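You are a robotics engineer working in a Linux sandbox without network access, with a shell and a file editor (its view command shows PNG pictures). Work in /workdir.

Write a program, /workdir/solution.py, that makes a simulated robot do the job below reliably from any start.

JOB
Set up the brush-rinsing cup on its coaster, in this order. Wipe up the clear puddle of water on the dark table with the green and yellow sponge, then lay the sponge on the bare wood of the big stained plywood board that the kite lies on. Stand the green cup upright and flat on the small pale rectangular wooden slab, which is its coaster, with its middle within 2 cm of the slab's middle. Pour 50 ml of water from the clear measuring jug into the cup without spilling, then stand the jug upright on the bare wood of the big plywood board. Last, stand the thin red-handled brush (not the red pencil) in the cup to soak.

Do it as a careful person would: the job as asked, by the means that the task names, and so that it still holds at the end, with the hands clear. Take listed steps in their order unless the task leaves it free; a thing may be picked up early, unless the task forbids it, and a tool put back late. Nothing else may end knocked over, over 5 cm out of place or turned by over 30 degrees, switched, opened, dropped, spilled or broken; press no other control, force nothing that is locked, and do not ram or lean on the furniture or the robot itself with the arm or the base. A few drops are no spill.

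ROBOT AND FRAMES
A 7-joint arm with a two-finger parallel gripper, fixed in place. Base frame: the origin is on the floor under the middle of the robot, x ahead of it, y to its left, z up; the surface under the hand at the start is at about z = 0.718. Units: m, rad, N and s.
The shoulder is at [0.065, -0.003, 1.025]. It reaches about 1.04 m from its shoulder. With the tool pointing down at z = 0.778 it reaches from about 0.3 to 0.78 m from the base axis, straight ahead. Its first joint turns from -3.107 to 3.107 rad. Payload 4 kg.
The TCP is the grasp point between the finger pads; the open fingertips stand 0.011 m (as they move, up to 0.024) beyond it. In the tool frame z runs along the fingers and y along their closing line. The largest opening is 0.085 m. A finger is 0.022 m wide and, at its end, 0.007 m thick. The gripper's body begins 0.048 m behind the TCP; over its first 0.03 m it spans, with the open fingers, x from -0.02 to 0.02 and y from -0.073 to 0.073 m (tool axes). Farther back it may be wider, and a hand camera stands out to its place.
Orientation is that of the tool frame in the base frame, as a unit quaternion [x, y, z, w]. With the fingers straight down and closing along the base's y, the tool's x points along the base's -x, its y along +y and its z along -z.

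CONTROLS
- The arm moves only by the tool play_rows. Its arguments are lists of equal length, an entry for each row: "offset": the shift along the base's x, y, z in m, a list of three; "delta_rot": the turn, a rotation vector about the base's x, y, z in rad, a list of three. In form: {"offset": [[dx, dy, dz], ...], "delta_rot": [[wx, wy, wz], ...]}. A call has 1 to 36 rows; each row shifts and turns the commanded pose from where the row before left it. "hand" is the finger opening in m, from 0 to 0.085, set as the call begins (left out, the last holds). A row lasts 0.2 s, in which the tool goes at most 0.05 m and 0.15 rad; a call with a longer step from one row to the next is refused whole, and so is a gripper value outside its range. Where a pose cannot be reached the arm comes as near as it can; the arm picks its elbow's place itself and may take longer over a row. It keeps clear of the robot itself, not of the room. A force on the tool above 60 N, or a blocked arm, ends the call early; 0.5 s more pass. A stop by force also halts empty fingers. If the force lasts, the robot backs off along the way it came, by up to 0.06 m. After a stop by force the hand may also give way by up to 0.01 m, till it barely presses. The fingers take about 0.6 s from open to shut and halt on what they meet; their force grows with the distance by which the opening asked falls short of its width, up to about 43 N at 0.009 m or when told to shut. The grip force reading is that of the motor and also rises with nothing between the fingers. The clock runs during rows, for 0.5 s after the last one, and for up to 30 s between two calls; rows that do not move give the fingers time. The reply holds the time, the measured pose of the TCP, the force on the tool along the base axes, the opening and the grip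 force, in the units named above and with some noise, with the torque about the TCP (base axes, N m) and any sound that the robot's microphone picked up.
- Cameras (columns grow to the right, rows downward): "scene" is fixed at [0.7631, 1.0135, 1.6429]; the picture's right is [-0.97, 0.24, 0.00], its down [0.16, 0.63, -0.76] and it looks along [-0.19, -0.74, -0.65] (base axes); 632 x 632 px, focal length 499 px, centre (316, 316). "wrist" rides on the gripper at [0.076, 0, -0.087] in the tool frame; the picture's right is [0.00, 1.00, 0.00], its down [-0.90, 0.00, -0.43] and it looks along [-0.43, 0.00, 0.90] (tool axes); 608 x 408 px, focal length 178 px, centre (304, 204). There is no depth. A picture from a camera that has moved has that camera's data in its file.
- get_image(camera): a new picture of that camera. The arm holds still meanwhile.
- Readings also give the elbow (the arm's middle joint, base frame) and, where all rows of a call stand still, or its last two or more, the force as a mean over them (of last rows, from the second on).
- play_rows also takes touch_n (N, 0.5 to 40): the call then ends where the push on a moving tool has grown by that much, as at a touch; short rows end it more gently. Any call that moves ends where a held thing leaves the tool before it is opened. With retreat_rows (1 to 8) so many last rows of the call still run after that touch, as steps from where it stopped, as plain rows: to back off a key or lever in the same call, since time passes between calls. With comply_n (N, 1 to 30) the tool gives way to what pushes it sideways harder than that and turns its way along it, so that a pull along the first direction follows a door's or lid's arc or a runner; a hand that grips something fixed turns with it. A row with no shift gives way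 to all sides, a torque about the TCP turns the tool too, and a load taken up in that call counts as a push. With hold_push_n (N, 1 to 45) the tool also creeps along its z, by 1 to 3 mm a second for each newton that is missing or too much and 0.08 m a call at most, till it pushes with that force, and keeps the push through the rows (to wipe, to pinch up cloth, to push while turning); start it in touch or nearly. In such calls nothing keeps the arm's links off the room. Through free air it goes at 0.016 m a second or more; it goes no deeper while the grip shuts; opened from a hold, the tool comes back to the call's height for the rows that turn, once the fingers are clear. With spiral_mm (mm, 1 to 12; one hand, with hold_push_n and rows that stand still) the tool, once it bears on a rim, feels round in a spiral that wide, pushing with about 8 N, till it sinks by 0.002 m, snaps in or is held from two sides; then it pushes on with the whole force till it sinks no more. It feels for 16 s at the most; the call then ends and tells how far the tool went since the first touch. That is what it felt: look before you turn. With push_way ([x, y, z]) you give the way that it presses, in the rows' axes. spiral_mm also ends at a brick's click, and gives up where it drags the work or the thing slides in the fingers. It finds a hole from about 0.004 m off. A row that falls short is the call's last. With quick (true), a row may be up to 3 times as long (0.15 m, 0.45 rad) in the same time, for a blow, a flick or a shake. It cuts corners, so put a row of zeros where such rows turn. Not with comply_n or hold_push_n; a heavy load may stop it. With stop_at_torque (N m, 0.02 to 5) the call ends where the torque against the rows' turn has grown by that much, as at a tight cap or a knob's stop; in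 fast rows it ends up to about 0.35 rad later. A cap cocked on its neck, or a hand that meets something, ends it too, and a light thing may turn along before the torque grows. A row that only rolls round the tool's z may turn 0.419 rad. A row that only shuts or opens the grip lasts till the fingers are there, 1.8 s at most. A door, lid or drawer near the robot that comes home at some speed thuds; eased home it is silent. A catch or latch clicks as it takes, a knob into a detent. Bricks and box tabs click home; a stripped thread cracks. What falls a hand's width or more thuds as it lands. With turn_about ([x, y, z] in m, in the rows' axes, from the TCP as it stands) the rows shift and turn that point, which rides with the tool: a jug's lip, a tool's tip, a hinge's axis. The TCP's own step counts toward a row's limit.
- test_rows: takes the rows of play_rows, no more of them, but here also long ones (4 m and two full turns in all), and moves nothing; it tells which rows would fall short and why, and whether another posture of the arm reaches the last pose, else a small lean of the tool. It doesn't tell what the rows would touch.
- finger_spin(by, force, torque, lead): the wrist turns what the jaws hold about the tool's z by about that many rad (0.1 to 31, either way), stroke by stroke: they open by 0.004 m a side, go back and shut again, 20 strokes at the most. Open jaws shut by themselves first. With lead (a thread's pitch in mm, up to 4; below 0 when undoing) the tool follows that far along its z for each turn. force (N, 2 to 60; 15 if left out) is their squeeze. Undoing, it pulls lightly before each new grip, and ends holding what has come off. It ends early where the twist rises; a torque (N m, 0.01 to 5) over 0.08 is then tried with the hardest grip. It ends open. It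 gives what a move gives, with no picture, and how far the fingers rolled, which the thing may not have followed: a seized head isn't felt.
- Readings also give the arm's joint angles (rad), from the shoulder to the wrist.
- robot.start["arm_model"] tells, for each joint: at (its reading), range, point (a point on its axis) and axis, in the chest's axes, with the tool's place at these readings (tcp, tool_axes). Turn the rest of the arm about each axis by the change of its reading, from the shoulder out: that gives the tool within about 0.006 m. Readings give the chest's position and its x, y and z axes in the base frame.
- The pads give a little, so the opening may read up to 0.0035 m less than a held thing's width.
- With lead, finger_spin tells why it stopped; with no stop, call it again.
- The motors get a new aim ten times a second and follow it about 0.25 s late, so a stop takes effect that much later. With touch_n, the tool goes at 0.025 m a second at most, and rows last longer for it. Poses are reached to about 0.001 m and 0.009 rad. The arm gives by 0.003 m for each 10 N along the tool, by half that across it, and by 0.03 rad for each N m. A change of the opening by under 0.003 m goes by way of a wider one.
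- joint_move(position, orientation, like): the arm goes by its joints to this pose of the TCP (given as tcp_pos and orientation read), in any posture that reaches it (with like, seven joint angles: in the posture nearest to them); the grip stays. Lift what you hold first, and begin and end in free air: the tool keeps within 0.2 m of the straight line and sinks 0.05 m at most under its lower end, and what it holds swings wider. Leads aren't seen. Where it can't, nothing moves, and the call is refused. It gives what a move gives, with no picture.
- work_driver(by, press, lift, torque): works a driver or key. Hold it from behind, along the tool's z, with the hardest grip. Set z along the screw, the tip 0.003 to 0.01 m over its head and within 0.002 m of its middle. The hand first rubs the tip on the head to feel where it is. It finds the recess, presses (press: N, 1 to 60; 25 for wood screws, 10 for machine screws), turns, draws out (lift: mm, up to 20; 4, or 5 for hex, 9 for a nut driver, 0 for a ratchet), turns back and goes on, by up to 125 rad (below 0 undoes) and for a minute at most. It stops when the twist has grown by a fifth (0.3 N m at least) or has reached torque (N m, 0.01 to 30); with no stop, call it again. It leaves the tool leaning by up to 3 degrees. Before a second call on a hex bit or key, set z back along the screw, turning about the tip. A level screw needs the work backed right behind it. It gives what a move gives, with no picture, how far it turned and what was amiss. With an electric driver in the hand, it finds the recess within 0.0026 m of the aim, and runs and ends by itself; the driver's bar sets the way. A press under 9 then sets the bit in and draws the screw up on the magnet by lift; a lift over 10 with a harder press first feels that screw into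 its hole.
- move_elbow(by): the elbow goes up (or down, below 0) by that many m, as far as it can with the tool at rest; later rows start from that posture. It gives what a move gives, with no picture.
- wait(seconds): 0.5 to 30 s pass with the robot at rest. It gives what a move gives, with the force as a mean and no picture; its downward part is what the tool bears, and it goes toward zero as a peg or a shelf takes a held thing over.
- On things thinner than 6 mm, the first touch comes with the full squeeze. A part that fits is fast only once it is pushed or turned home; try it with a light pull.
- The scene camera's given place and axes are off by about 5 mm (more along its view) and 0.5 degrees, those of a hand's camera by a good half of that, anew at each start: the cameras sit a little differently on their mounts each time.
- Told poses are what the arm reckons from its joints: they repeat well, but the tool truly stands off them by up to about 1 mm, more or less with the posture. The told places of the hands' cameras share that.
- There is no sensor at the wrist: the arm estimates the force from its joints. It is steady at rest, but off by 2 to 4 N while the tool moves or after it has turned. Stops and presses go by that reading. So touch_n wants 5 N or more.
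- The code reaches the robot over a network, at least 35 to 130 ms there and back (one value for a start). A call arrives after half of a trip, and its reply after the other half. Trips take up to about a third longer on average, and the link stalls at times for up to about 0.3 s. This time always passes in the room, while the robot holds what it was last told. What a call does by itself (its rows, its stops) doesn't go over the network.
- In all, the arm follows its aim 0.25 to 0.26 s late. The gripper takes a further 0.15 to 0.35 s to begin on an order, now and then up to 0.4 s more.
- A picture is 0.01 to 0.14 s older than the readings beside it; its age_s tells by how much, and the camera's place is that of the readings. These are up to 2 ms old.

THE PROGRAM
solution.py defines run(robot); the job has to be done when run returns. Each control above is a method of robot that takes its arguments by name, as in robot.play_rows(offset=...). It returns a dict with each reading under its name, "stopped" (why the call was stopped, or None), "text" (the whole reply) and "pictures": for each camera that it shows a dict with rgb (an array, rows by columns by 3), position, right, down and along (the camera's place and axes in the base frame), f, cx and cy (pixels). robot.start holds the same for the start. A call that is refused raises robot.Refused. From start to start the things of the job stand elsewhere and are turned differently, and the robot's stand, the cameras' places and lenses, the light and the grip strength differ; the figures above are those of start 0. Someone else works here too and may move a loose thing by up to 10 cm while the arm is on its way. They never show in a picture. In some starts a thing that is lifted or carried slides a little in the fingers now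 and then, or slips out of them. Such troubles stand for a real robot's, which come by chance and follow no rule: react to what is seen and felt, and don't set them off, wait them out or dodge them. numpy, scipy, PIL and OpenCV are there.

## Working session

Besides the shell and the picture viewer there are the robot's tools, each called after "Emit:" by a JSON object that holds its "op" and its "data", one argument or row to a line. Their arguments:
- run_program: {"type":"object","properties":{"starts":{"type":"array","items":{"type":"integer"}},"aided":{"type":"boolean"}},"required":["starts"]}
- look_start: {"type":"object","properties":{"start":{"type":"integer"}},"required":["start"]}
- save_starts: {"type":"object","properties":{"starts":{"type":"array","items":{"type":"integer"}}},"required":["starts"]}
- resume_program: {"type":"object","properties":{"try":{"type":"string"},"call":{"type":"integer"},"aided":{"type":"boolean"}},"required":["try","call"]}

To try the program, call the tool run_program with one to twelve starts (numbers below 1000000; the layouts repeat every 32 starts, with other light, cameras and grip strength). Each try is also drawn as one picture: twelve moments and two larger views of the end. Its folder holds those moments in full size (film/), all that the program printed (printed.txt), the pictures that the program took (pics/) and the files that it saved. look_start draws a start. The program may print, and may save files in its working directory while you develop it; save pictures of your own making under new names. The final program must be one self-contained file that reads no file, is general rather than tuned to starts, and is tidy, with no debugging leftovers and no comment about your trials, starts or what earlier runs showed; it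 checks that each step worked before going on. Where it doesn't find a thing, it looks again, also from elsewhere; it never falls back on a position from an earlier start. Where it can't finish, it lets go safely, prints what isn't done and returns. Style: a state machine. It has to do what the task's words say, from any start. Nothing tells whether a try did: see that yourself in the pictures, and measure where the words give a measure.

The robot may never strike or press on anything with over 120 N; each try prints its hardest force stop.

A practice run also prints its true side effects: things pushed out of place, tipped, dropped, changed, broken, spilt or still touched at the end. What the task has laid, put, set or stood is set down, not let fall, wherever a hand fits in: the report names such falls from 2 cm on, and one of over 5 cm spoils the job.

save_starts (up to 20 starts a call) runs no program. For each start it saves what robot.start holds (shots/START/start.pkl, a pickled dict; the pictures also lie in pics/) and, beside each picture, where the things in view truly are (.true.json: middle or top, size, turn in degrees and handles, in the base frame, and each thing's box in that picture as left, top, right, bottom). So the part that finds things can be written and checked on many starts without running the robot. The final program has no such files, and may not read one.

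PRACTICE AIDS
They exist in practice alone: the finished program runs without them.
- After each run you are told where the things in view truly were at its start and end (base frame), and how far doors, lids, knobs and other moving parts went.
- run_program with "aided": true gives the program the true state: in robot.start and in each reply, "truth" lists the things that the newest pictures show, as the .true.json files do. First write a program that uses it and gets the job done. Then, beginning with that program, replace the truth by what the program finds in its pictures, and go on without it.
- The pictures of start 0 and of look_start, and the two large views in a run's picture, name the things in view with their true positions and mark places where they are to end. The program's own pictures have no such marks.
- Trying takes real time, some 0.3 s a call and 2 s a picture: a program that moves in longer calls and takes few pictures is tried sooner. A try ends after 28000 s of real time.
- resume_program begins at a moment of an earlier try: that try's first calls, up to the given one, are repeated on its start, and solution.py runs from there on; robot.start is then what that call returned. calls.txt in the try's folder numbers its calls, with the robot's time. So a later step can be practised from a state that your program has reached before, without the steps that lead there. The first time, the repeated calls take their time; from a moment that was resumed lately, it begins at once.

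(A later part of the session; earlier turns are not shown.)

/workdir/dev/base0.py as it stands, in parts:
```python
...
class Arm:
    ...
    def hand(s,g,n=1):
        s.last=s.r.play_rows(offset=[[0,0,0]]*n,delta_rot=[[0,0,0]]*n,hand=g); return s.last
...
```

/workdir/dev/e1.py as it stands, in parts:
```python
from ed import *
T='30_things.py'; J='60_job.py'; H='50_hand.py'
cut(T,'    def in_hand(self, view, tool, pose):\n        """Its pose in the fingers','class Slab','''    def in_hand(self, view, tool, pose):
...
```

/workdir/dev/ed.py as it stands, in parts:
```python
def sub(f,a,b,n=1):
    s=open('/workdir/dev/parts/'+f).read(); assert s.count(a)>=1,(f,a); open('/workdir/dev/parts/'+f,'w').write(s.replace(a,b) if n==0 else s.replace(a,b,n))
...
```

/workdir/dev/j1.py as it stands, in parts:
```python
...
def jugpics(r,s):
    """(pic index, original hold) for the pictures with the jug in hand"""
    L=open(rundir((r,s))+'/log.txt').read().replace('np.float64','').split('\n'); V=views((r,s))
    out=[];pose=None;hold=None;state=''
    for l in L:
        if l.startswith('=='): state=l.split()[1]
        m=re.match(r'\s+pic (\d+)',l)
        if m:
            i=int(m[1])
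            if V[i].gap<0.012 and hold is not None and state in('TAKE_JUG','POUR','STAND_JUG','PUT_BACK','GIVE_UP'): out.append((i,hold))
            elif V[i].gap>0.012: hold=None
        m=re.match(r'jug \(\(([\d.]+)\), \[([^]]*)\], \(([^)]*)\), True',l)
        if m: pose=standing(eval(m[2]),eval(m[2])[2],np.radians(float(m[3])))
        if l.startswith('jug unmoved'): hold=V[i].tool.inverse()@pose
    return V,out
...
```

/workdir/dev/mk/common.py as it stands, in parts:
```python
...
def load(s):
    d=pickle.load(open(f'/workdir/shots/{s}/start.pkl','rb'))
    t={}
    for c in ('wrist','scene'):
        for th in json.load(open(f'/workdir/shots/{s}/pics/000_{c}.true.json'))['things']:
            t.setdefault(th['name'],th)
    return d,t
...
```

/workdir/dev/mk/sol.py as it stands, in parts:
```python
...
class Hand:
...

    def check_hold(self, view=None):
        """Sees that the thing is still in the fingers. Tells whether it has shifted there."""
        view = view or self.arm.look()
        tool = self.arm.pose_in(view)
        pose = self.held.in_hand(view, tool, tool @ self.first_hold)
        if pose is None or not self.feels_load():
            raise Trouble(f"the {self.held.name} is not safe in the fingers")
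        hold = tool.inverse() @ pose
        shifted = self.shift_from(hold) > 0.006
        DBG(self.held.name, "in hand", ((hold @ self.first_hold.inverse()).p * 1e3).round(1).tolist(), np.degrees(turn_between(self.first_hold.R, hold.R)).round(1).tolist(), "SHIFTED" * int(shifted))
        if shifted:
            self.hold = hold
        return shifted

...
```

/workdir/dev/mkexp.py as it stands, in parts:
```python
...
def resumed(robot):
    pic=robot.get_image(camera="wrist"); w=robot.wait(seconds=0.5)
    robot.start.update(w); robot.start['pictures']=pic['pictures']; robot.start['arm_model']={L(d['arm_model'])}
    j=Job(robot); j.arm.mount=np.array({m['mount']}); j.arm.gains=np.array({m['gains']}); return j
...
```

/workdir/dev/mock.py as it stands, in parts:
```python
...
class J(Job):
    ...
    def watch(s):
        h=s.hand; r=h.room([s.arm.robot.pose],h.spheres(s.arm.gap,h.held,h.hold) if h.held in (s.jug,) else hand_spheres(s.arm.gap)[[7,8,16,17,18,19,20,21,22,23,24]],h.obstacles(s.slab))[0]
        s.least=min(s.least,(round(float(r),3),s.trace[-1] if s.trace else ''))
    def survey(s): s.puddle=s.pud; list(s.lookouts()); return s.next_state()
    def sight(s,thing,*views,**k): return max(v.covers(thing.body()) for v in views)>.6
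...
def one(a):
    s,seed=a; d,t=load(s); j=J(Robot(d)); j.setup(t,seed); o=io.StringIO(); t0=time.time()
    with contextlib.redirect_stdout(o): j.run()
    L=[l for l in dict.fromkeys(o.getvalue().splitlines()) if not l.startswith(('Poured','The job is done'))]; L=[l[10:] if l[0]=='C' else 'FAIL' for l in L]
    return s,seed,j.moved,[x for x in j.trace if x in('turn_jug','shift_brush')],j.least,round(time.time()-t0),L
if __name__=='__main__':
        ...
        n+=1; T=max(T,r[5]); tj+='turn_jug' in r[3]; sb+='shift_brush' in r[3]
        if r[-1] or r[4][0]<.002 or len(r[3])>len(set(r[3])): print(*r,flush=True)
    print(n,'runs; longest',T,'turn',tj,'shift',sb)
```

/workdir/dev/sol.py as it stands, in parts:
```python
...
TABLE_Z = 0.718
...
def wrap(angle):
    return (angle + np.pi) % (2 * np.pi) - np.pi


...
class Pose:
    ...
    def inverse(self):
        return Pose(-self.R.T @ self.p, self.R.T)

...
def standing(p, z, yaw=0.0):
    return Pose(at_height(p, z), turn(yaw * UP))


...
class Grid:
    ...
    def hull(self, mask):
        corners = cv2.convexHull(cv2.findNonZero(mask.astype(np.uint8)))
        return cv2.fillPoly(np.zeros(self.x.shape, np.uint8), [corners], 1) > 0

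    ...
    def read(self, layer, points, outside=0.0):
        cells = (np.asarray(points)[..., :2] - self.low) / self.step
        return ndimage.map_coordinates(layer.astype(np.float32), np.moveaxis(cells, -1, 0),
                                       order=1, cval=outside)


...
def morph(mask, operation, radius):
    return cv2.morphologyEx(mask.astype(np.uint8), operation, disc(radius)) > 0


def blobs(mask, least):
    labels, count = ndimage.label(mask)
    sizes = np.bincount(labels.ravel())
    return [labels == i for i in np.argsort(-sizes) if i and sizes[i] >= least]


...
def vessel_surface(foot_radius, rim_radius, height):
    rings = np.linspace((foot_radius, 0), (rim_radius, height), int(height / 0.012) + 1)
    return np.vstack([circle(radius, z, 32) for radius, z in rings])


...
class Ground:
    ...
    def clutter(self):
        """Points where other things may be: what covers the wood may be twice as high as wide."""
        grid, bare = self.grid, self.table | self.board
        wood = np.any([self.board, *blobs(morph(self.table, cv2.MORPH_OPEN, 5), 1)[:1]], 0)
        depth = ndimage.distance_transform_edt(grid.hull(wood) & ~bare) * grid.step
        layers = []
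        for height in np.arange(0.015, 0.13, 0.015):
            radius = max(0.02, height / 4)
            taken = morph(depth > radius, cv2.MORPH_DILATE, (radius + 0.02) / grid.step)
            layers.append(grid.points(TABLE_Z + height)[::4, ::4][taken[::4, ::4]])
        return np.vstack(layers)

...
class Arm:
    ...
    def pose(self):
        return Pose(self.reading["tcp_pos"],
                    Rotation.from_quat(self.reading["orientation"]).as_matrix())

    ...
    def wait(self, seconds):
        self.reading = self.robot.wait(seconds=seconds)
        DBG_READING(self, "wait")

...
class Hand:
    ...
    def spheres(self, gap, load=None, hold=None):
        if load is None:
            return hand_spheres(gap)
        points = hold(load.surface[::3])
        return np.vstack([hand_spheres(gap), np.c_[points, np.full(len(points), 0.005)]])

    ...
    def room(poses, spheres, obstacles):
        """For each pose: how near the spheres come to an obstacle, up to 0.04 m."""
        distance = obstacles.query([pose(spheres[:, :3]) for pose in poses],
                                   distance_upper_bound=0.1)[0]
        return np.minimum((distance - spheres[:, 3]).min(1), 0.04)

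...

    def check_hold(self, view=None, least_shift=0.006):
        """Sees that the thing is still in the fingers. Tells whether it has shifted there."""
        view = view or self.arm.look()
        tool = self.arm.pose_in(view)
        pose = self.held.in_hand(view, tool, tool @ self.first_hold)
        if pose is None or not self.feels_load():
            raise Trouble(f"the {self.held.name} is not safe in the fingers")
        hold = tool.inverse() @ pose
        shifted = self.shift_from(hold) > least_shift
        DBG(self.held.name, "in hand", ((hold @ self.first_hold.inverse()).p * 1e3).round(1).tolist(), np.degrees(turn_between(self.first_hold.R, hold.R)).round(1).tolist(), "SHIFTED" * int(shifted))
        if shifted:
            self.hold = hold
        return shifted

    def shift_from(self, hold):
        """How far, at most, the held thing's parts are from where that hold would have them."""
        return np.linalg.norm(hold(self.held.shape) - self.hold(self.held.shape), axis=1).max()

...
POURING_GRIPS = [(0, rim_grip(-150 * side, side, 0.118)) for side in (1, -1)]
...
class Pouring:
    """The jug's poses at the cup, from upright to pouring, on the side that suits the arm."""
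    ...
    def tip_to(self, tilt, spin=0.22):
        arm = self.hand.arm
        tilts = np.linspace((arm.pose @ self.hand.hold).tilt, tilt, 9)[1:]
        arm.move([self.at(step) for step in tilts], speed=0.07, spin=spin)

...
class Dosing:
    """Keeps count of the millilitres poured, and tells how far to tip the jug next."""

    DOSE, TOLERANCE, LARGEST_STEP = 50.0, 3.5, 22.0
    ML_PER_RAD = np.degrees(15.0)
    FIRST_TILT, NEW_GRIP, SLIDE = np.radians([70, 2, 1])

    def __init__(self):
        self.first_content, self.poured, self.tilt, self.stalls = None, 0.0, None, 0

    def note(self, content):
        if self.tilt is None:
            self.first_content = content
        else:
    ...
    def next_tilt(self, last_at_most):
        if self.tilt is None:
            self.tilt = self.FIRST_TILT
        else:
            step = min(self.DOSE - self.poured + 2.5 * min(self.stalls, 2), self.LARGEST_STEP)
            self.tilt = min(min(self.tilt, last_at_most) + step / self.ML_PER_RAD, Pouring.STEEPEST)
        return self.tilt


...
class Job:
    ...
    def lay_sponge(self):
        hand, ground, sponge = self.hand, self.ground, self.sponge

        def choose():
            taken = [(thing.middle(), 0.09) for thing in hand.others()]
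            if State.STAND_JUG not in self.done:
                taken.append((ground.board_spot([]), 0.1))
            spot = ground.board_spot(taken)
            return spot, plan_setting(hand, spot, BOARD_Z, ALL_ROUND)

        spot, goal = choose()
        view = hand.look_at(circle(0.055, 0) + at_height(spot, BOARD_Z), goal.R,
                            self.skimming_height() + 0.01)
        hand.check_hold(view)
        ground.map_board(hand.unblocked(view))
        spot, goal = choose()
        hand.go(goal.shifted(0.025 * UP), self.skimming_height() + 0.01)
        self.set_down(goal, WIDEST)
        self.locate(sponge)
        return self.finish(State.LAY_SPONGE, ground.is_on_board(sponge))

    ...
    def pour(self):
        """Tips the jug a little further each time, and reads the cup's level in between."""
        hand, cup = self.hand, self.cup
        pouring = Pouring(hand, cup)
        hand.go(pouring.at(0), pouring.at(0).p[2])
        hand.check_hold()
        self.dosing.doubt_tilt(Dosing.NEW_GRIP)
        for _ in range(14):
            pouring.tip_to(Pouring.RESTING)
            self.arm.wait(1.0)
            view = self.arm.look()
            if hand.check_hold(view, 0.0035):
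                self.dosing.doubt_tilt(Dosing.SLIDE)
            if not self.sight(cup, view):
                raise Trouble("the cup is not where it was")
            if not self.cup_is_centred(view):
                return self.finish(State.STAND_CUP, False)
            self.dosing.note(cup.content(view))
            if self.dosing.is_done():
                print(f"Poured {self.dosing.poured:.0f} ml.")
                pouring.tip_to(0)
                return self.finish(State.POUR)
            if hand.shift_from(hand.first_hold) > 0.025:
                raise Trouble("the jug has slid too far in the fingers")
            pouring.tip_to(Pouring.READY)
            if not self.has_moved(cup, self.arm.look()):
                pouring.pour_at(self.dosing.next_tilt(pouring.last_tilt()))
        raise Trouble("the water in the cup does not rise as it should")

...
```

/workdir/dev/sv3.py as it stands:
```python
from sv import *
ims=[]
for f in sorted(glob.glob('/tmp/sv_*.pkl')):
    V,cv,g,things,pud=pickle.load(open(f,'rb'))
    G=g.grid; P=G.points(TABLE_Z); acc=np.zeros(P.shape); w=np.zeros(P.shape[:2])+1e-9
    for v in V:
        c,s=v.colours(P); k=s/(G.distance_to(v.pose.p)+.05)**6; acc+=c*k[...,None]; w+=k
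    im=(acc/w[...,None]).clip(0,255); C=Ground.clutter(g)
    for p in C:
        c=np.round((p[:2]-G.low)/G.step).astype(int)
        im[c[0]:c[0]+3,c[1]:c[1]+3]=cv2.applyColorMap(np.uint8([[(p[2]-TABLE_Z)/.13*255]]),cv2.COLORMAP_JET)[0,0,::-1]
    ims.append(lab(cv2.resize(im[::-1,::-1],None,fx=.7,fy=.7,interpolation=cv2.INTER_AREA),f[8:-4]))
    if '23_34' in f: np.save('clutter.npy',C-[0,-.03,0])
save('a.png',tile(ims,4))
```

```bash
cd /workdir/dev; cat mkexp.py; grep -n "^jug (\|^cup (" ../runs/023_start47/log.txt | sed 's/np.float64//g' | sed -n 6,16p | cut -c1-110; sed -n '/== TAKE_JUG/,/== POUR/p' ../runs/023_start47/log.txt | grep "^     \." | cut -c1-90
```

```text
"""mkexp.py run start body.py : solution.py = sol.py + a resumed Job + body"""
import sys,json,numpy as np
from common import *
r,s=int(sys.argv[1]),int(sys.argv[2])
d=pickle.load(open(f'/workdir/shots/{s}/start.pkl','rb')); m=json.load(open(rundir((r,s))+'/picmeta.json'))[-1]
def L(x): return {k:L(v) for k,v in x.items()} if isinstance(x,dict) else np.asarray(x).tolist()
open('/workdir/solution.py','w').write(open('sol.py').read()+f'''
def resumed(robot):
    pic=robot.get_image(camera="wrist"); w=robot.wait(seconds=0.5)
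    robot.start.update(w); robot.start['pictures']=pic['pictures']; robot.start['arm_model']={L(d['arm_model'])}
    j=Job(robot); j.arm.mount=np.array({m['mount']}); j.arm.gains=np.array({m['gains']}); return j
'''+open(sys.argv[3]).read())
40:jug ((0.2), [0.3451, 0.3355, 0.718], (-124.0), True) (0.0, [0.3798, 0.5217, 0.718], (-13.5), True)
84:cup ((1.06), [0.3305, 0.3275, 0.718], (0.0), True) ((0.94), [0.3305, 0.3274, 0.718], (0.0), True)
90:cup ((0.47), [0.3282, 0.3262, 0.718], (0.0), True) ((0.0), [0.2653, 0.3417, 0.718], (0.0), False)
91:jug ((0.23), [0.475, 0.4622, 0.718], (-8.0), False) ((0.2), [0.3772, 0.5185, 0.718], (-13.5), False)
108:jug (0.0, [0.3798, 0.5217, 0.718], (-13.5), True) (0.0, [0.3844, 0.5156, 0.718], (140.0), False)
119:cup ((1.0), [0.3246, 0.332, 0.718], (0.0), True) ((1.0), [0.3247, 0.332, 0.718], (0.0), True)
127:cup ((1.0), [0.3246, 0.331, 0.718], (0.0), True) ((1.0), [0.3246, 0.331, 0.718], (0.0), True)
132:cup ((1.0), [0.3246, 0.331, 0.718], (0.0), True) ((1.0), [0.3246, 0.331, 0.718], (0.0), True)
136:cup ((0.84), [0.3265, 0.3322, 0.718], (0.0), True) ((0.83), [0.3265, 0.3322, 0.718], (0.0), True)
164:cup ((1.0), [0.3448, 0.1542, 0.727], (-0.1), True) ((1.0), [0.3448, 0.1542, 0.727], (0.0), True)
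168:cup ((1.0), [0.3448, 0.1542, 0.727], (-0.1), True) ((1.0), [0.3448, 0.1542, 0.727], (0.0), True)
     . 78 152.4 [0.3337, 0.4465, 0.9976] F [0.6, -1.2, 1.5] g 0.0852 0.1 q [0.8, 0.5, -0.4
     . 79 154.1 [0.3339, 0.4457, 0.9981] F [0.4, 0.1, 0.5] g 0.0852 0.0 q [1.0, 0.5, -0.0,
     . 81 155.8 [0.334, 0.4453, 0.998] F [0.0, 0.5, 1.4] g 0.0348 0.0 q [1.0, 0.5, -0.0, 1
     . 82 157.8 [0.3327, 0.565, 0.9108] F [-0.9, -0.4, 0.6] g 0.0348 0.0 q [1.2, 0.9, 0.0,
     . 84 159.5 [0.3348, 0.5645, 0.8809] F [-0.1, -0.6, 0.9] g 0.0348 0.2 q [1.2, 0.9, 0.0
     . 86 162.2 [0.3375, 0.5628, 0.836] F [-0.1, -0.6, -0.8] g 0.0348 0.0 q [1.1, 1.0, 0.0
     . 88 163.5 [0.3372, 0.5625, 0.8359] F [1.1, 0.2, -1.3] g 0.0043 20.8 q [1.1, 1.0, 0.0
     . 89 165.3 [0.3367, 0.5631, 0.8658] F [-0.2, -0.6, -4.2] g 0.0043 20.9 q [1.2, 0.9, 0
```

```bash
cd /workdir/dev; sed -i 's#shots/{s}/start#shots/{s%32}/start#' mkexp.py; cat > b.py <<'EOF'
def run(robot):
    j=resumed(robot); h=j.hand; a=j.arm
    h.held=j.jug; j.cup.pose=standing([.346,.155],.727)
    h.hold=h.first_hold=min((g.inverse() for _,g in POURING_GRIPS),key=lambda H:abs(wrap((a.pose@H).yaw-np.radians(-50))))
    p=Pouring.__new__(Pouring); p.hand=h; p.cup=j.cup; p.yaw=np.radians(-50)
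    T=lambda: round(float(np.degrees((a.pose@h.hold).tilt)),2)
    print(T(),np.degrees((a.pose@h.hold).yaw))
    for k in range(8):
        o=[]
        p.tip_to(p.READY); o.append(T()); t=64+.3*k
        p.tip_to(np.radians(t),spin=.06); o+=[t,round(T()-t,2)]
        a.wait(2); o.append(round(T()-t,2)); o.append(a.reading['ft_torque'])
        if k>=4:
            for _ in range(3):
                t+=.3; p.tip_to(np.radians(t),spin=.06); o.append(round(T()-t,2))
        p.tip_to(p.READY,spin=.12); o.append(T()); p.tip_to(p.RESTING); o.append(T()); print(o)
EOF
python mkexp.py 23 47 b.py
```

```text
(no output)
```

Emit:
{"op": "resume_program", "data": {
  "try": "023_start47",
  "call": 95
}}

```text
start 47: the program ran to its end; ended at 328 s after 54 calls; force stops 0; side effects: glue jar was pushed out of place; jug is still touched; picture: runs/024_start47/film.png
truly, at the start (base frame, m): sponge middle [0.242, -0.192, 0.734]; plywood work board top [0.91, -0.08, 0.72], turned -90.0 degrees; rinse cup middle [0.327, 0.332, 0.761], turned -155.0 degrees; dye sample board middle [0.35, 0.15, 0.722], turned -90.0 degrees; measuring jug middle [0.366, 0.528, 0.79], turned 166.0 degrees; glue brush middle [0.55, 0.062, 0.721], turned 80.0 degrees; paper offcut middle [0.49, -0.187, 0.72], its own corners [[0.468, -0.148, 0.718], [0.478, -0.2, 0.722], [0.507, -0.23, 0.718], [0.499, -0.126, 0.718]], 100% lying open; paper offcut middle [0.522, -0.153, 0.719], its own corners [[0.5, -0.123, 0.718], [0.469, -0.146, 0.718], [0.558, -0.186, 0.718], [0.555, -0.153, 0.718]], 100% lying open; paper offcut middle [0.552, -0.12, 0.719], its own corners [[0.532, -0.107, 0.723], [0.535, -0.144, 0.719], [0.567, -0.155, 0.718], [0.568, -0.096, 0.718]],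 100% lying open; paper offcut middle [0.547, -0.214, 0.72], its own corners [[0.542, -0.189, 0.718], [0.533, -0.23, 0.718], [0.558, -0.223, 0.72], [0.559, -0.203, 0.718]], 100% lying open; paper offcut middle [0.523, -0.235, 0.72], its own corners [[0.502, -0.227, 0.719], [0.507, -0.237, 0.719], [0.545, -0.25, 0.718], [0.531, -0.228, 0.718]], 100% lying open; paper offcut middle [0.485, -0.258, 0.72], its own corners [[0.449, -0.244, 0.718], [0.46, -0.27, 0.718], [0.494, -0.273, 0.721], [0.518, -0.245, 0.718]], 100% lying open; line spool middle [0.505, -0.328, 0.738], turned -70.0 degrees; small open bag middle [0.505, -0.328, 0.734]
truly, at the end (base frame, m): sponge middle [0.7, -0.041, 0.736]; plywood work board top [0.91, -0.08, 0.72], turned -90.0 degrees; rinse cup middle [0.347, 0.153, 0.77], turned -155.0 degrees; dye sample board middle [0.35, 0.15, 0.722], turned -90.0 degrees; measuring jug middle [0.254, 0.269, 0.91], turned 130.0 degrees; glue brush middle [0.55, 0.062, 0.721], turned 80.0 degrees
22.2 -49.49427753540451
[58.23, 64.0, -0.11, -0.11, [-0.08, -0.15, -0.01], 58.05, 21.99]
[58.02, 64.3, -0.22, -0.13, [-0.2, -0.2, 0.04], 58.08, 22.05]
[57.87, 64.6, 0.09, -0.1, [-0.1, -0.11, 0.1], 58.44, 21.93]
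[57.57, 64.9, 0.1, 0.1, [-0.14, -0.01, 0.05], 57.96, 22.15]
[57.91, 65.2, -0.01, -0.06, [-0.12, -0.17, 0.11], 0.23, -0.1, -0.01, 58.0, 21.99]
[57.92, 65.5, 0.19, 0.13, [-0.13, -0.17, 0.09], -0.09, -0.07, 0.1, 58.03, 22.4]
[57.71, 65.8, -0.12, -0.12, [0.06, -0.07, -0.03], 0.41, 0.11, -0.19, 57.84, 22.3]
[57.49, 66.1, 0.13, 0.13, [-0.14, -0.02, 0.05], -0.17, 0.06, 0.27, 58.13, 21.87]
```

```bash
cd /workdir/dev; cat > e.py <<'EOF'
from ed import *
sub('50_hand.py','''    def check_hold(self, view=None, least_shift=0.006):''','''    def check_hold(self, view=None):''')
sub('50_hand.py','self.shift_from(hold) > least_shift','self.shift_from(hold) > 0.006')
sub('60_job.py','hand.check_hold(view, 0.0035)','hand.check_hold(view)')
sub('60_job.py','np.radians([70, 2, 1])','np.radians([69.8, 2, 0.6])')
sub('60_job.py','2.5 * min(self.stalls, 2)','3.5 * min(self.stalls, 2)')
sub('30_things.py','''        wood = np.any([self.board, *blobs(morph(self.table, cv2.MORPH_OPEN, 5), 1)[:1]], 0)
        depth = ndimage.distance_transform_edt(grid.hull(wood) & ~bare) * grid.step
''','''        top = morph(self.board, cv2.MORPH_DILATE, 0.08 / grid.step)
        top = grid.hull(np.any([top, *blobs(morph(self.table, cv2.MORPH_OPEN, 5), 1)[:1]], 0))
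        depth = ndimage.distance_transform_edt(top & ~bare) * grid.step
''')
EOF
python e.py; sh build.sh; cp sol.py ../solution.py; sed -i 's#sv_\*.pkl.)):#sv_*.pkl'"'"'))[::3]:#' sv3.py; python sv3.py
python - <<'EOF'
s=open('mock.py').read()
s=s.replace("s.puddle=s.pud; list","s.puddle=s.pud; s.hand.clutter=cKDTree(np.load('clutter.npy')+[0,s.by,0]); list")
s=s.replace("        s.least=min(s.least,(round(float(r),3)","""        if not hasattr(s,'real'): s.real={n:cKDTree(vessel_surface(r_,r_,h_)+[x,s.by+y,TABLE_Z]) for n,x,y,r_,h_ in(('jar',.818,.176,.035,.095),('bowl',.685,.39,.045,.05),('bag',.505,-.248,.06,.04))}; s.near=(1,'')
        for n,t in s.real.items(): s.near=min(s.near,(round(float(h.room([s.arm.robot.pose],h.spheres(s.arm.gap,h.held,h.hold),t)[0]),3),n+' '+(s.trace or [''])[-1]))
        s.least=min(s.least,(round(float(r),3)""")
s=s.replace("j.least,round(time.time()-t0),L","j.least,round(time.time()-t0),j.near,L").replace("or r[4][0]<.002","or r[4][0]<.002 or r[6][0]<.015")
open('mock.py','w').write(s)
EOF
timeout 500 python mock.py "[(s,0) for s in range(0,32)]"
```

```text
0 0  [] (0.016, 'pour') 8 (-0.0, 'bowl take_jug') []
22 0  [] (0.005, 'wipe') 7 (0.003, 'bowl take_jug') []
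32 runs; longest 13 turn 5 shift 4
```

View /workdir/dev/a.png

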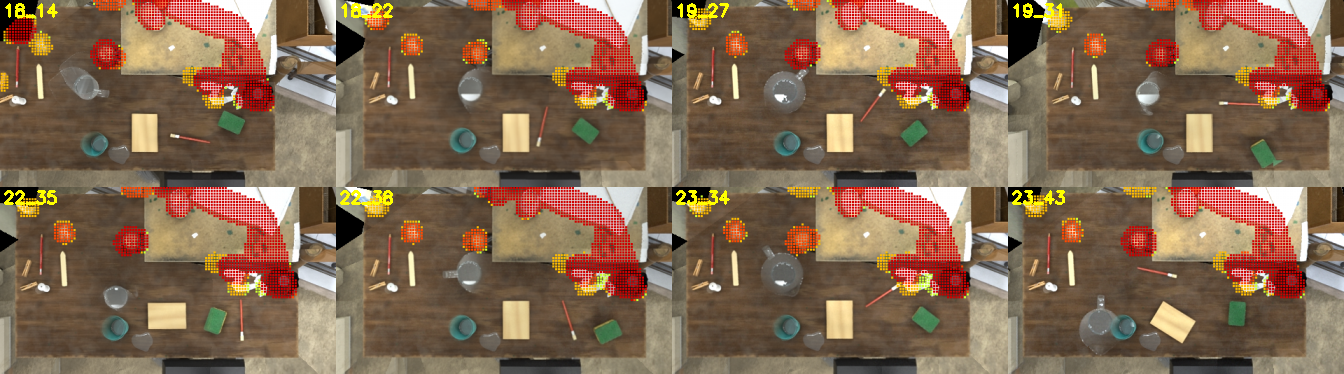

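```bash
cd /workdir/dev; rm -rf mk; mkdir mk; cp mock.py common.py sol.py puddle.npy clutter.npy mk/; cd mk; nohup nice python mock.py "[(s,400+s*5+k) for s in range(32) for k in range(1,6)]" > out.txt 2>&1 &
```

```text
(no output)
```

Emit:
{"op": "run_program", "data": {
  "starts": [47,44,46,48,49,50,51,52]
}}

```text
start 47: the program ran to its end; ended at 380 s after 184 calls; force stops 0; side effects: none; picture: runs/025_start47/film.png
truly, at the start (base frame, m): sponge middle [0.242, -0.192, 0.734]; plywood work board top [0.91, -0.08, 0.72], turned -90.0 degrees; rinse cup middle [0.327, 0.332, 0.761], turned -155.0 degrees; dye sample board middle [0.35, 0.15, 0.722], turned -90.0 degrees; measuring jug middle [0.366, 0.528, 0.79], turned 166.0 degrees; glue brush middle [0.55, 0.062, 0.721], turned 80.0 degrees; paper offcut middle [0.49, -0.187, 0.72], its own corners [[0.468, -0.148, 0.718], [0.478, -0.2, 0.722], [0.507, -0.23, 0.718], [0.499, -0.126, 0.718]], 100% lying open; paper offcut middle [0.522, -0.153, 0.719], its own corners [[0.5, -0.123, 0.718], [0.469, -0.146, 0.718], [0.558, -0.186, 0.718], [0.555, -0.153, 0.718]], 100% lying open; paper offcut middle [0.552, -0.12, 0.719], its own corners [[0.532, -0.107, 0.723], [0.535, -0.144, 0.719], [0.567, -0.155, 0.718], [0.568, -0.096, 0.718]], 100% lying open; paper offcut middle [0.547, -0.214, 0.72], its own corners [[0.542, -0.189, 0.718], [0.533, -0.23, 0.718], [0.558, -0.223, 0.72], [0.559, -0.203, 0.718]], 100% lying open; paper offcut middle [0.523, -0.235, 0.72], its own corners [[0.502, -0.227, 0.719], [0.507, -0.237, 0.719], [0.545, -0.25, 0.718], [0.531, -0.228, 0.718]], 100% lying open; paper offcut middle [0.485, -0.258, 0.72], its own corners [[0.449, -0.244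, 0.718], [0.46, -0.27, 0.718], [0.494, -0.273, 0.721], [0.518, -0.245, 0.718]], 100% lying open; line spool middle [0.505, -0.328, 0.738], turned -70.0 degrees; small open bag middle [0.505, -0.328, 0.734]
truly, at the end (base frame, m): sponge middle [0.699, -0.045, 0.736]; plywood work board top [0.91, -0.08, 0.72], turned -90.0 degrees; rinse cup middle [0.348, 0.152, 0.77], turned -155.0 degrees; dye sample board middle [0.35, 0.15, 0.722], turned -90.0 degrees; measuring jug middle [0.68, 0.148, 0.792], turned 170.0 degrees; glue brush middle [0.343, 0.128, 0.802], turned 80.0 degrees; paper offcut middle [0.552, -0.12, 0.719], its own corners [[0.532, -0.107, 0.723], [0.535, -0.144, 0.719], [0.567, -0.155, 0.718], [0.568, -0.096, 0.718]], 100% lying open; paper scrap middle [0.713, 0.033, 0.721], its own corners [[0.7, 0.037, 0.72], [0.715, 0.02, 0.72], [0.724, 0.026, 0.72], [0.712, 0.047, 0.72]], 100% lying open; paper offcut middle [0.522, -0.153, 0.719], its own corners [[0.5, -0.123, 0.718], [0.469, -0.146, 0.718], [0.558, -0.186, 0.718], [0.555, -0.153, 0.718]], 100% lying open; paper offcut middle [0.547, -0.214, 0.72], its own corners [[0.542, -0.189, 0.718], [0.533, -0.23, 0.718], [0.558, -0.223, 0.72], [0.559, -0.203, 0.718]], 100% lying open; paper offcut middle [0.49, -0.187, 0.72], its own corners [[0.468, -0.148, 0.718], [0.478, -0.2, 0.722], [0.507, -0.23, 0.718], [0.499, -0.126, 0.718]], 100% lying open; glue jar middle [0.818, 0.096, 0.766], turned -58.0 degrees; paper offcut middle [0.523, -0.235, 0.72], its own corners [[0.502, -0.227, 0.719], [0.507, -0.237, 0.719], [0.545, -0.25, 0.718], [0.531, -0.228, 0.718]], 100% lying open; paper offcut middle [0.485, -0.258, 0.72], its own corners [[0.449, -0.244, 0.718], [0.46, -0.27, 0.718], [0.494,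 -0.273, 0.721], [0.518, -0.245, 0.718]], 100% lying open; line spool middle [0.505, -0.328, 0.738], turned -70.0 degrees; small open bag middle [0.505, -0.328, 0.734]
Poured 55 ml.
The job is done.

start 44: the program ran to its end; ended at 359 s after 176 calls; force stops 0; side effects: none; picture: runs/025_start44/film.png
truly, at the start (base frame, m): sponge middle [0.385, -0.116, 0.734]; plywood work board top [0.91, -0.03, 0.72], turned -90.0 degrees; rinse cup middle [0.326, 0.409, 0.761], turned -72.0 degrees; dye sample board middle [0.35, 0.2, 0.722], turned -90.0 degrees; measuring jug middle [0.461, 0.459, 0.79], turned -84.0 degrees; glue brush middle [0.429, 0.109, 0.721], turned -171.0 degrees; paper offcut middle [0.49, -0.137, 0.72], its own corners [[0.468, -0.098, 0.718], [0.478, -0.15, 0.722], [0.507, -0.18, 0.718], [0.499, -0.076, 0.718]], 100% lying open; paper offcut middle [0.522, -0.103, 0.719], its own corners [[0.5, -0.073, 0.718], [0.469, -0.096, 0.718], [0.558, -0.136, 0.718], [0.555, -0.103, 0.718]], 100% lying open
truly, at the end (base frame, m): sponge middle [0.7, 0.007, 0.736]; plywood work board top [0.91, -0.03, 0.72], turned -90.0 degrees; rinse cup middle [0.349, 0.201, 0.77], turned -71.0 degrees; dye sample board middle [0.35, 0.2, 0.722], turned -90.0 degrees; measuring jug middle [0.681, 0.179, 0.792], turned -129.0 degrees; glue brush middle [0.367, 0.184, 0.802], turned 140.0 degrees; paper offcut middle [0.552, -0.07, 0.719], its own corners [[0.532, -0.057, 0.723], [0.535, -0.094, 0.719], [0.567, -0.105, 0.718], [0.568, -0.046, 0.718]], 100% lying open; paper scrap middle [0.713, 0.083, 0.721], its own corners [[0.7, 0.087, 0.72], [0.715, 0.07, 0.72], [0.724, 0.076, 0.72], [0.712, 0.097, 0.72]], 100% lying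 open; paper offcut middle [0.522, -0.103, 0.719], its own corners [[0.5, -0.073, 0.718], [0.469, -0.096, 0.718], [0.558, -0.136, 0.718], [0.555, -0.103, 0.718]], 100% lying open; paper offcut middle [0.547, -0.164, 0.72], its own corners [[0.542, -0.139, 0.718], [0.533, -0.18, 0.718], [0.558, -0.173, 0.72], [0.559, -0.153, 0.718]], 100% lying open; paper offcut middle [0.49, -0.137, 0.72], its own corners [[0.468, -0.098, 0.718], [0.478, -0.15, 0.722], [0.507, -0.18, 0.718], [0.499, -0.076, 0.718]], 100% lying open; glue jar middle [0.818, 0.146, 0.766], turned -58.0 degrees; paper offcut middle [0.523, -0.185, 0.72], its own corners [[0.502, -0.177, 0.719], [0.507, -0.187, 0.719], [0.545, -0.2, 0.718], [0.531, -0.178, 0.718]], 100% lying open; paper offcut middle [0.485, -0.208, 0.72], its own corners [[0.449, -0.194, 0.718], [0.46, -0.22, 0.718], [0.494, -0.223, 0.721], [0.518, -0.195, 0.718]], 100% lying open; line spool middle [0.505, -0.278, 0.738], turned -70.0 degrees; small open bag middle [0.505, -0.278, 0.734]
Poured 50 ml.
The job is done.

start 46: the program ran to its end; ended at 355 s after 182 calls; force stops 0; side effects: none; picture: runs/025_start46/film.png
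truly, at the start (base frame, m): sponge middle [0.394, -0.074, 0.734]; plywood work board top [0.91, 0.07, 0.72], turned -90.0 degrees; rinse cup middle [0.306, 0.487, 0.761], turned 117.0 degrees; dye sample board middle [0.35, 0.3, 0.722], turned -90.0 degrees; measuring jug middle [0.539, 0.531, 0.79], turned -101.0 degrees; glue brush middle [0.325, 0.104, 0.721], turned 80.0 degrees
truly, at the end (base frame, m): sponge middle [0.701, 0.107, 0.736]; plywood work board top [0.91, 0.07, 0.72], turned -90.0 degrees; rinse cup middle [0.351, 0.301, 0.77], turned 116.0 degrees; dye sample board middle [0.35, 0.3, 0.722], turned -90.0 degrees; measuring jug middle [0.677, 0.298, 0.792], turned 174.0 degrees; glue brush middle [0.362, 0.28, 0.802], turned 120.0 degrees; paper offcut middle [0.552, 0.03, 0.719], its own corners [[0.532, 0.043, 0.723], [0.535, 0.006, 0.719], [0.567, -0.005, 0.718], [0.568, 0.055, 0.718]], 100% lying open; paper offcut middle [0.522, -0.003, 0.719], its own corners [[0.5, 0.027, 0.718], [0.469, 0.005, 0.718], [0.558, -0.036, 0.718], [0.555, -0.003, 0.718]], 100% lying open; paper scrap middle [0.713, 0.183, 0.721], its own corners [[0.7, 0.188, 0.72], [0.715, 0.17, 0.72], [0.724, 0.176, 0.72], [0.712, 0.197, 0.72]], 100% lying open; paper offcut middle [0.547, -0.064, 0.72], its own corners [[0.542, -0.039, 0.718], [0.533, -0.08, 0.718], [0.558, -0.073, 0.72], [0.559, -0.053, 0.718]], 100% lying open; paper offcut middle [0.49, -0.037, 0.72], its own corners [[0.468, 0.002, 0.718], [0.478, -0.05, 0.722], [0.507, -0.08, 0.718], [0.499, 0.024, 0.718]], 100% lying open; paper offcut middle [0.523, -0.085, 0.72], its own corners [[0.502, -0.077, 0.719], [0.507, -0.087, 0.719], [0.545, -0.099, 0.718], [0.531, -0.078, 0.718]], 100% lying open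; glue jar middle [0.818, 0.246, 0.766], turned -58.0 degrees; paper offcut middle [0.485, -0.108, 0.72], its own corners [[0.449, -0.094, 0.718], [0.46, -0.12, 0.718], [0.494, -0.123, 0.721], [0.518, -0.095, 0.718]], 100% lying open; line spool middle [0.505, -0.178, 0.738], turned -70.0 degrees; small open bag middle [0.505, -0.178, 0.734]
Poured 50 ml.
The job is done.

start 48: the program ran to its end; ended at 443 s after 213 calls; force stops 0; side effects: none; picture: runs/025_start48/film.png
truly, at the start (base frame, m): sponge middle [0.38, 0.089, 0.734]; plywood work board top [0.91, 0.07, 0.72], turned -90.0 degrees; rinse cup middle [0.304, 0.501, 0.761], turned 14.0 degrees; dye sample board middle [0.35, 0.3, 0.722], turned -90.0 degrees; measuring jug middle [0.515, 0.576, 0.79], turned -5.0 degrees; glue brush middle [0.534, 0.287, 0.722], turned 168.0 degrees; line spool middle [0.505, -0.178, 0.738], turned -70.0 degrees; paper offcut middle [0.485, -0.108, 0.72], its own corners [[0.449, -0.094, 0.718], [0.46, -0.12, 0.718], [0.494, -0.123, 0.721], [0.518, -0.095, 0.718]], 100% lying open; paper offcut middle [0.49, -0.037, 0.72], its own corners [[0.468, 0.002, 0.718], [0.478, -0.05, 0.722], [0.507, -0.08, 0.718], [0.499, 0.024, 0.718]], 100% lying open; paper offcut middle [0.523, -0.085, 0.72], its own corners [[0.502, -0.077, 0.719], [0.507, -0.087, 0.719], [0.545, -0.1, 0.718], [0.531, -0.078, 0.718]], 100% lying open; small open bag middle [0.505, -0.178, 0.734]; paper offcut middle [0.547, -0.064, 0.72], its own corners [[0.542, -0.039, 0.718], [0.533, -0.08, 0.718], [0.558, -0.073, 0.72], [0.559, -0.053, 0.718]], 100% lying open; paper offcut middle [0.522, -0.003, 0.719], its own corners [[0.5, 0.027, 0.718], [0.469, 0.004, 0.718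], [0.558, -0.036, 0.718], [0.555, -0.003, 0.718]], 100% lying open; paper offcut middle [0.552, 0.03, 0.719], its own corners [[0.532, 0.043, 0.723], [0.535, 0.006, 0.719], [0.567, -0.005, 0.718], [0.568, 0.054, 0.718]], 100% lying open; paper strip middle [0.683, -0.25, 0.72], its own corners [[0.598, -0.232, 0.72], [0.601, -0.257, 0.72], [0.77, -0.261, 0.72], [0.763, -0.24, 0.72]], 100% lying open
truly, at the end (base frame, m): sponge middle [0.7, 0.108, 0.736]; plywood work board top [0.91, 0.07, 0.72], turned -90.0 degrees; rinse cup middle [0.35, 0.3, 0.77], turned 14.0 degrees; dye sample board middle [0.35, 0.3, 0.722], turned -90.0 degrees; measuring jug middle [0.689, 0.281, 0.792], turned -145.0 degrees; glue brush middle [0.374, 0.295, 0.802], turned 170.0 degrees; paper offcut middle [0.552, 0.03, 0.719], its own corners [[0.532, 0.043, 0.723], [0.535, 0.006, 0.719], [0.567, -0.005, 0.718], [0.568, 0.054, 0.718]], 100% lying open; paper offcut middle [0.522, -0.003, 0.719], its own corners [[0.5, 0.027, 0.718], [0.469, 0.004, 0.718], [0.558, -0.036, 0.718], [0.555, -0.003, 0.718]], 100% lying open; paper scrap middle [0.713, 0.183, 0.721], its own corners [[0.7, 0.187, 0.72], [0.715, 0.17, 0.72], [0.724, 0.176, 0.72], [0.712, 0.197, 0.72]], 100% lying open; paper offcut middle [0.547, -0.064, 0.72], its own corners [[0.542, -0.039, 0.718], [0.533, -0.08, 0.718], [0.558, -0.073, 0.72], [0.559, -0.053, 0.718]], 100% lying open; paper offcut middle [0.49, -0.037, 0.72], its own corners [[0.468, 0.002, 0.718], [0.478, -0.05, 0.722], [0.507, -0.08, 0.718], [0.499, 0.024, 0.718]], 100% lying open; paper offcut middle [0.523, -0.085, 0.72], its own corners [[0.502, -0.077, 0.719], [0.507, -0.087, 0.719], [0.545, -0.1, 0.718], [0.531, -0.078, 0.718]], 100% lying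 open; glue jar middle [0.818, 0.246, 0.766], turned -58.0 degrees; paper offcut middle [0.485, -0.108, 0.72], its own corners [[0.449, -0.094, 0.718], [0.46, -0.12, 0.718], [0.494, -0.123, 0.721], [0.518, -0.095, 0.718]], 100% lying open; line spool middle [0.505, -0.178, 0.738], turned -70.0 degrees; small open bag middle [0.505, -0.178, 0.734]
Poured 47 ml.
The job is done.

start 49: the program ran to its end; ended at 362 s after 181 calls; force stops 0; side effects: none; picture: runs/025_start49/film.png
truly, at the start (base frame, m): sponge middle [0.322, -0.203, 0.734]; plywood work board top [0.91, -0.03, 0.72], turned -90.0 degrees; rinse cup middle [0.339, 0.404, 0.761], turned 130.0 degrees; dye sample board middle [0.35, 0.2, 0.722], turned -90.0 degrees; measuring jug middle [0.559, 0.284, 0.79], turned 39.0 degrees; glue brush middle [0.41, 0.014, 0.721], turned 82.0 degrees; paper offcut middle [0.49, -0.137, 0.72], its own corners [[0.468, -0.098, 0.718], [0.478, -0.15, 0.722], [0.507, -0.18, 0.718], [0.499, -0.076, 0.718]], 100% lying open
truly, at the end (base frame, m): sponge middle [0.7, 0.007, 0.736]; plywood work board top [0.91, -0.03, 0.72], turned -90.0 degrees; rinse cup middle [0.351, 0.201, 0.77], turned 129.0 degrees; dye sample board middle [0.35, 0.2, 0.722], turned -90.0 degrees; measuring jug middle [0.679, 0.178, 0.792], turned -128.0 degrees; glue brush middle [0.346, 0.177, 0.802], turned 82.0 degrees; paper offcut middle [0.552, -0.07, 0.719], its own corners [[0.532, -0.057, 0.723], [0.535, -0.094, 0.719], [0.567, -0.105, 0.718], [0.568, -0.046, 0.718]], 100% lying open; paper scrap middle [0.713, 0.083, 0.721], its own corners [[0.7, 0.087, 0.72], [0.715, 0.07, 0.72], [0.724, 0.076, 0.72], [0.712, 0.097, 0.72]], 100%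 lying open; paper offcut middle [0.522, -0.103, 0.719], its own corners [[0.5, -0.073, 0.718], [0.469, -0.096, 0.718], [0.558, -0.136, 0.718], [0.555, -0.103, 0.718]], 100% lying open; paper offcut middle [0.547, -0.164, 0.72], its own corners [[0.542, -0.139, 0.718], [0.533, -0.18, 0.718], [0.558, -0.173, 0.72], [0.559, -0.153, 0.718]], 100% lying open; paper offcut middle [0.49, -0.137, 0.72], its own corners [[0.468, -0.098, 0.718], [0.478, -0.15, 0.722], [0.507, -0.18, 0.718], [0.499, -0.076, 0.718]], 100% lying open; glue jar middle [0.818, 0.146, 0.766], turned -58.0 degrees; paper offcut middle [0.523, -0.185, 0.72], its own corners [[0.502, -0.177, 0.719], [0.507, -0.187, 0.719], [0.545, -0.2, 0.718], [0.531, -0.178, 0.718]], 100% lying open; paper offcut middle [0.485, -0.208, 0.72], its own corners [[0.449, -0.194, 0.718], [0.46, -0.22, 0.718], [0.494, -0.223, 0.721], [0.518, -0.195, 0.718]], 100% lying open; line spool middle [0.505, -0.278, 0.738], turned -70.0 degrees; small open bag middle [0.505, -0.278, 0.734]
Poured 48 ml.
Could not take the brush: the brush is no longer before the fingers
The brush is no longer where it was.
The job is done.

start 50: the program ran to its end; ended at 353 s after 184 calls; force stops 0; side effects: none; picture: runs/025_start50/film.png
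truly, at the start (base frame, m): sponge middle [0.248, -0.2, 0.734]; plywood work board top [0.91, -0.03, 0.72], turned -90.0 degrees; rinse cup middle [0.306, 0.399, 0.761], turned -53.0 degrees; dye sample board middle [0.35, 0.2, 0.722], turned -90.0 degrees; measuring jug middle [0.49, 0.426, 0.79], turned -139.0 degrees; glue brush middle [0.369, 0.119, 0.721], turned -2.0 degrees
truly, at the end (base frame, m): sponge middle [0.699, 0.005, 0.736]; plywood work board top [0.91, -0.03, 0.72], turned -90.0 degrees; rinse cup middle [0.35, 0.2, 0.77], turned -52.0 degrees; dye sample board middle [0.35, 0.2, 0.722], turned -90.0 degrees; measuring jug middle [0.681, 0.199, 0.792], turned 162.0 degrees; glue brush middle [0.342, 0.222, 0.802], turned -70.0 degrees; paper offcut middle [0.552, -0.07, 0.719], its own corners [[0.532, -0.057, 0.723], [0.535, -0.094, 0.719], [0.567, -0.105, 0.718], [0.568, -0.045, 0.718]], 100% lying open; paper scrap middle [0.713, 0.083, 0.721], its own corners [[0.7, 0.088, 0.72], [0.715, 0.07, 0.72], [0.724, 0.076, 0.72], [0.712, 0.097, 0.72]], 100% lying open; paper offcut middle [0.522, -0.103, 0.719], its own corners [[0.5, -0.073, 0.718], [0.469, -0.095, 0.718], [0.558, -0.136, 0.718], [0.555, -0.103, 0.718]], 100% lying open; paper offcut middle [0.547, -0.164, 0.72], its own corners [[0.542, -0.139, 0.718], [0.533, -0.18, 0.718], [0.558, -0.173, 0.72], [0.559, -0.153, 0.718]], 100% lying open; paper offcut middle [0.49, -0.137, 0.72], its own corners [[0.468, -0.098, 0.718], [0.478, -0.15, 0.722], [0.507, -0.18, 0.718], [0.499, -0.076, 0.718]], 100% lying open; paper offcut middle [0.523, -0.185, 0.72], its own corners [[0.502, -0.177, 0.719], [0.507, -0.187, 0.719], [0.545, -0.199, 0.718], [0.531, -0.178, 0.718]], 100% lying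 open; glue jar middle [0.818, 0.146, 0.766], turned -58.0 degrees; paper offcut middle [0.485, -0.208, 0.72], its own corners [[0.449, -0.194, 0.718], [0.46, -0.22, 0.718], [0.494, -0.223, 0.721], [0.518, -0.195, 0.718]], 100% lying open; line spool middle [0.505, -0.278, 0.738], turned -70.0 degrees; small open bag middle [0.505, -0.278, 0.734]
Poured 50 ml.
The job is done.

start 51: the program ran to its end; ended at 450 s after 209 calls; force stops 0; side effects: none; picture: runs/025_start51/film.png
truly, at the start (base frame, m): sponge middle [0.316, -0.188, 0.734]; plywood work board top [0.91, -0.03, 0.72], turned -90.0 degrees; rinse cup middle [0.336, 0.405, 0.761], turned 8.0 degrees; dye sample board middle [0.335, 0.213, 0.722], turned -157.0 degrees; measuring jug middle [0.524, 0.424, 0.79], turned 6.0 degrees; glue brush middle [0.522, 0.097, 0.721], turned 50.0 degrees; paper offcut middle [0.49, -0.137, 0.72], its own corners [[0.468, -0.098, 0.718], [0.478, -0.15, 0.722], [0.507, -0.18, 0.718], [0.499, -0.076, 0.718]], 100% lying open; paper offcut middle [0.522, -0.103, 0.719], its own corners [[0.5, -0.073, 0.718], [0.469, -0.096, 0.718], [0.558, -0.136, 0.718], [0.555, -0.103, 0.718]], 100% lying open; paper offcut middle [0.485, -0.208, 0.72], its own corners [[0.449, -0.194, 0.718], [0.46, -0.22, 0.718], [0.494, -0.223, 0.721], [0.518, -0.195, 0.718]], 100% lying open; paper offcut middle [0.523, -0.185, 0.72], its own corners [[0.502, -0.177, 0.719], [0.507, -0.187, 0.719], [0.545, -0.2, 0.718], [0.531, -0.178, 0.718]], 100% lying open; paper offcut middle [0.547, -0.164, 0.72], its own corners [[0.542, -0.139, 0.718], [0.533, -0.18, 0.718], [0.558, -0.173, 0.72], [0.559, -0.153, 0.718]], 100% lying open; line spool middle [0.505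, -0.278, 0.738], turned -70.0 degrees; paper offcut middle [0.552, -0.07, 0.719], its own corners [[0.532, -0.057, 0.723], [0.535, -0.094, 0.719], [0.567, -0.105, 0.718], [0.568, -0.046, 0.718]], 100% lying open; small open bag middle [0.505, -0.278, 0.734]
truly, at the end (base frame, m): sponge middle [0.699, 0.005, 0.736]; plywood work board top [0.91, -0.03, 0.72], turned -90.0 degrees; rinse cup middle [0.335, 0.213, 0.77], turned 7.0 degrees; dye sample board middle [0.335, 0.213, 0.722], turned -157.0 degrees; measuring jug middle [0.675, 0.2, 0.792], turned 166.0 degrees; glue brush middle [0.34, 0.19, 0.802], turned 101.0 degrees; paper offcut middle [0.552, -0.07, 0.719], its own corners [[0.532, -0.057, 0.723], [0.535, -0.094, 0.719], [0.567, -0.105, 0.718], [0.568, -0.046, 0.718]], 100% lying open; paper scrap middle [0.713, 0.083, 0.721], its own corners [[0.7, 0.087, 0.72], [0.715, 0.07, 0.72], [0.724, 0.076, 0.72], [0.712, 0.097, 0.72]], 100% lying open; paper offcut middle [0.522, -0.103, 0.719], its own corners [[0.5, -0.073, 0.718], [0.469, -0.096, 0.718], [0.558, -0.136, 0.718], [0.555, -0.103, 0.718]], 100% lying open; paper offcut middle [0.547, -0.164, 0.72], its own corners [[0.542, -0.139, 0.718], [0.533, -0.18, 0.718], [0.558, -0.173, 0.72], [0.559, -0.153, 0.718]], 100% lying open; paper offcut middle [0.49, -0.137, 0.72], its own corners [[0.468, -0.098, 0.718], [0.478, -0.15, 0.722], [0.507, -0.18, 0.718], [0.499, -0.076, 0.718]], 100% lying open; paper offcut middle [0.523, -0.185, 0.72], its own corners [[0.502, -0.177, 0.719], [0.507, -0.187, 0.719], [0.545, -0.2, 0.718], [0.531, -0.178, 0.718]], 100% lying open; glue jar middle [0.818, 0.146, 0.766], turned -58.0 degrees; paper offcut middle [0.485, -0.208, 0.72], its own corners [[0.449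, -0.194, 0.718], [0.46, -0.22, 0.718], [0.494, -0.223, 0.721], [0.518, -0.195, 0.718]], 100% lying open; line spool middle [0.505, -0.278, 0.738], turned -70.0 degrees; small open bag middle [0.505, -0.278, 0.734]
Poured 53 ml.
The job is done.

start 52: the program ran to its end; ended at 318 s after 165 calls; force stops 0; side effects: none; picture: runs/025_start52/film.png
truly, at the start (base frame, m): sponge middle [0.378, 0.076, 0.734]; plywood work board top [0.91, -0.03, 0.72], turned -90.0 degrees; rinse cup middle [0.32, 0.4, 0.761], turned -90.0 degrees; dye sample board middle [0.35, 0.2, 0.722], turned -90.0 degrees; measuring jug middle [0.386, 0.568, 0.79], turned 81.0 degrees; glue brush middle [0.553, 0.228, 0.721], turned -106.0 degrees
truly, at the end (base frame, m): sponge middle [0.698, 0.007, 0.736]; plywood work board top [0.91, -0.03, 0.72], turned -90.0 degrees; rinse cup middle [0.35, 0.199, 0.77], turned -91.0 degrees; dye sample board middle [0.35, 0.2, 0.722], turned -90.0 degrees; measuring jug middle [0.693, 0.181, 0.792], turned -129.0 degrees; glue brush middle [0.342, 0.222, 0.802], turned -72.0 degrees; paper offcut middle [0.552, -0.07, 0.719], its own corners [[0.532, -0.057, 0.723], [0.535, -0.094, 0.719], [0.567, -0.105, 0.718], [0.568, -0.046, 0.718]], 100% lying open; paper scrap middle [0.713, 0.083, 0.721], its own corners [[0.7, 0.087, 0.72], [0.715, 0.07, 0.72], [0.724, 0.076, 0.72], [0.712, 0.097, 0.72]], 100% lying open; paper offcut middle [0.522, -0.103, 0.719], its own corners [[0.5, -0.073, 0.718], [0.469, -0.096, 0.718], [0.558, -0.136, 0.718], [0.555, -0.103, 0.718]], 100% lying open; paper offcut middle [0.547, -0.164, 0.72], its own corners [[0.542, -0.139, 0.718], [0.533, -0.18, 0.718], [0.558, -0.173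, 0.72], [0.559, -0.153, 0.718]], 100% lying open; paper offcut middle [0.49, -0.137, 0.72], its own corners [[0.468, -0.098, 0.718], [0.478, -0.15, 0.722], [0.507, -0.18, 0.718], [0.499, -0.076, 0.718]], 100% lying open; glue jar middle [0.818, 0.146, 0.766], turned -58.0 degrees; paper offcut middle [0.523, -0.185, 0.72], its own corners [[0.502, -0.177, 0.719], [0.507, -0.187, 0.719], [0.545, -0.2, 0.718], [0.531, -0.178, 0.718]], 100% lying open; paper offcut middle [0.485, -0.208, 0.72], its own corners [[0.449, -0.194, 0.718], [0.46, -0.22, 0.718], [0.494, -0.223, 0.721], [0.518, -0.195, 0.718]], 100% lying open; line spool middle [0.505, -0.278, 0.738], turned -70.0 degrees; small open bag middle [0.505, -0.278, 0.734]
Poured 47 ml.
The job is done.
```

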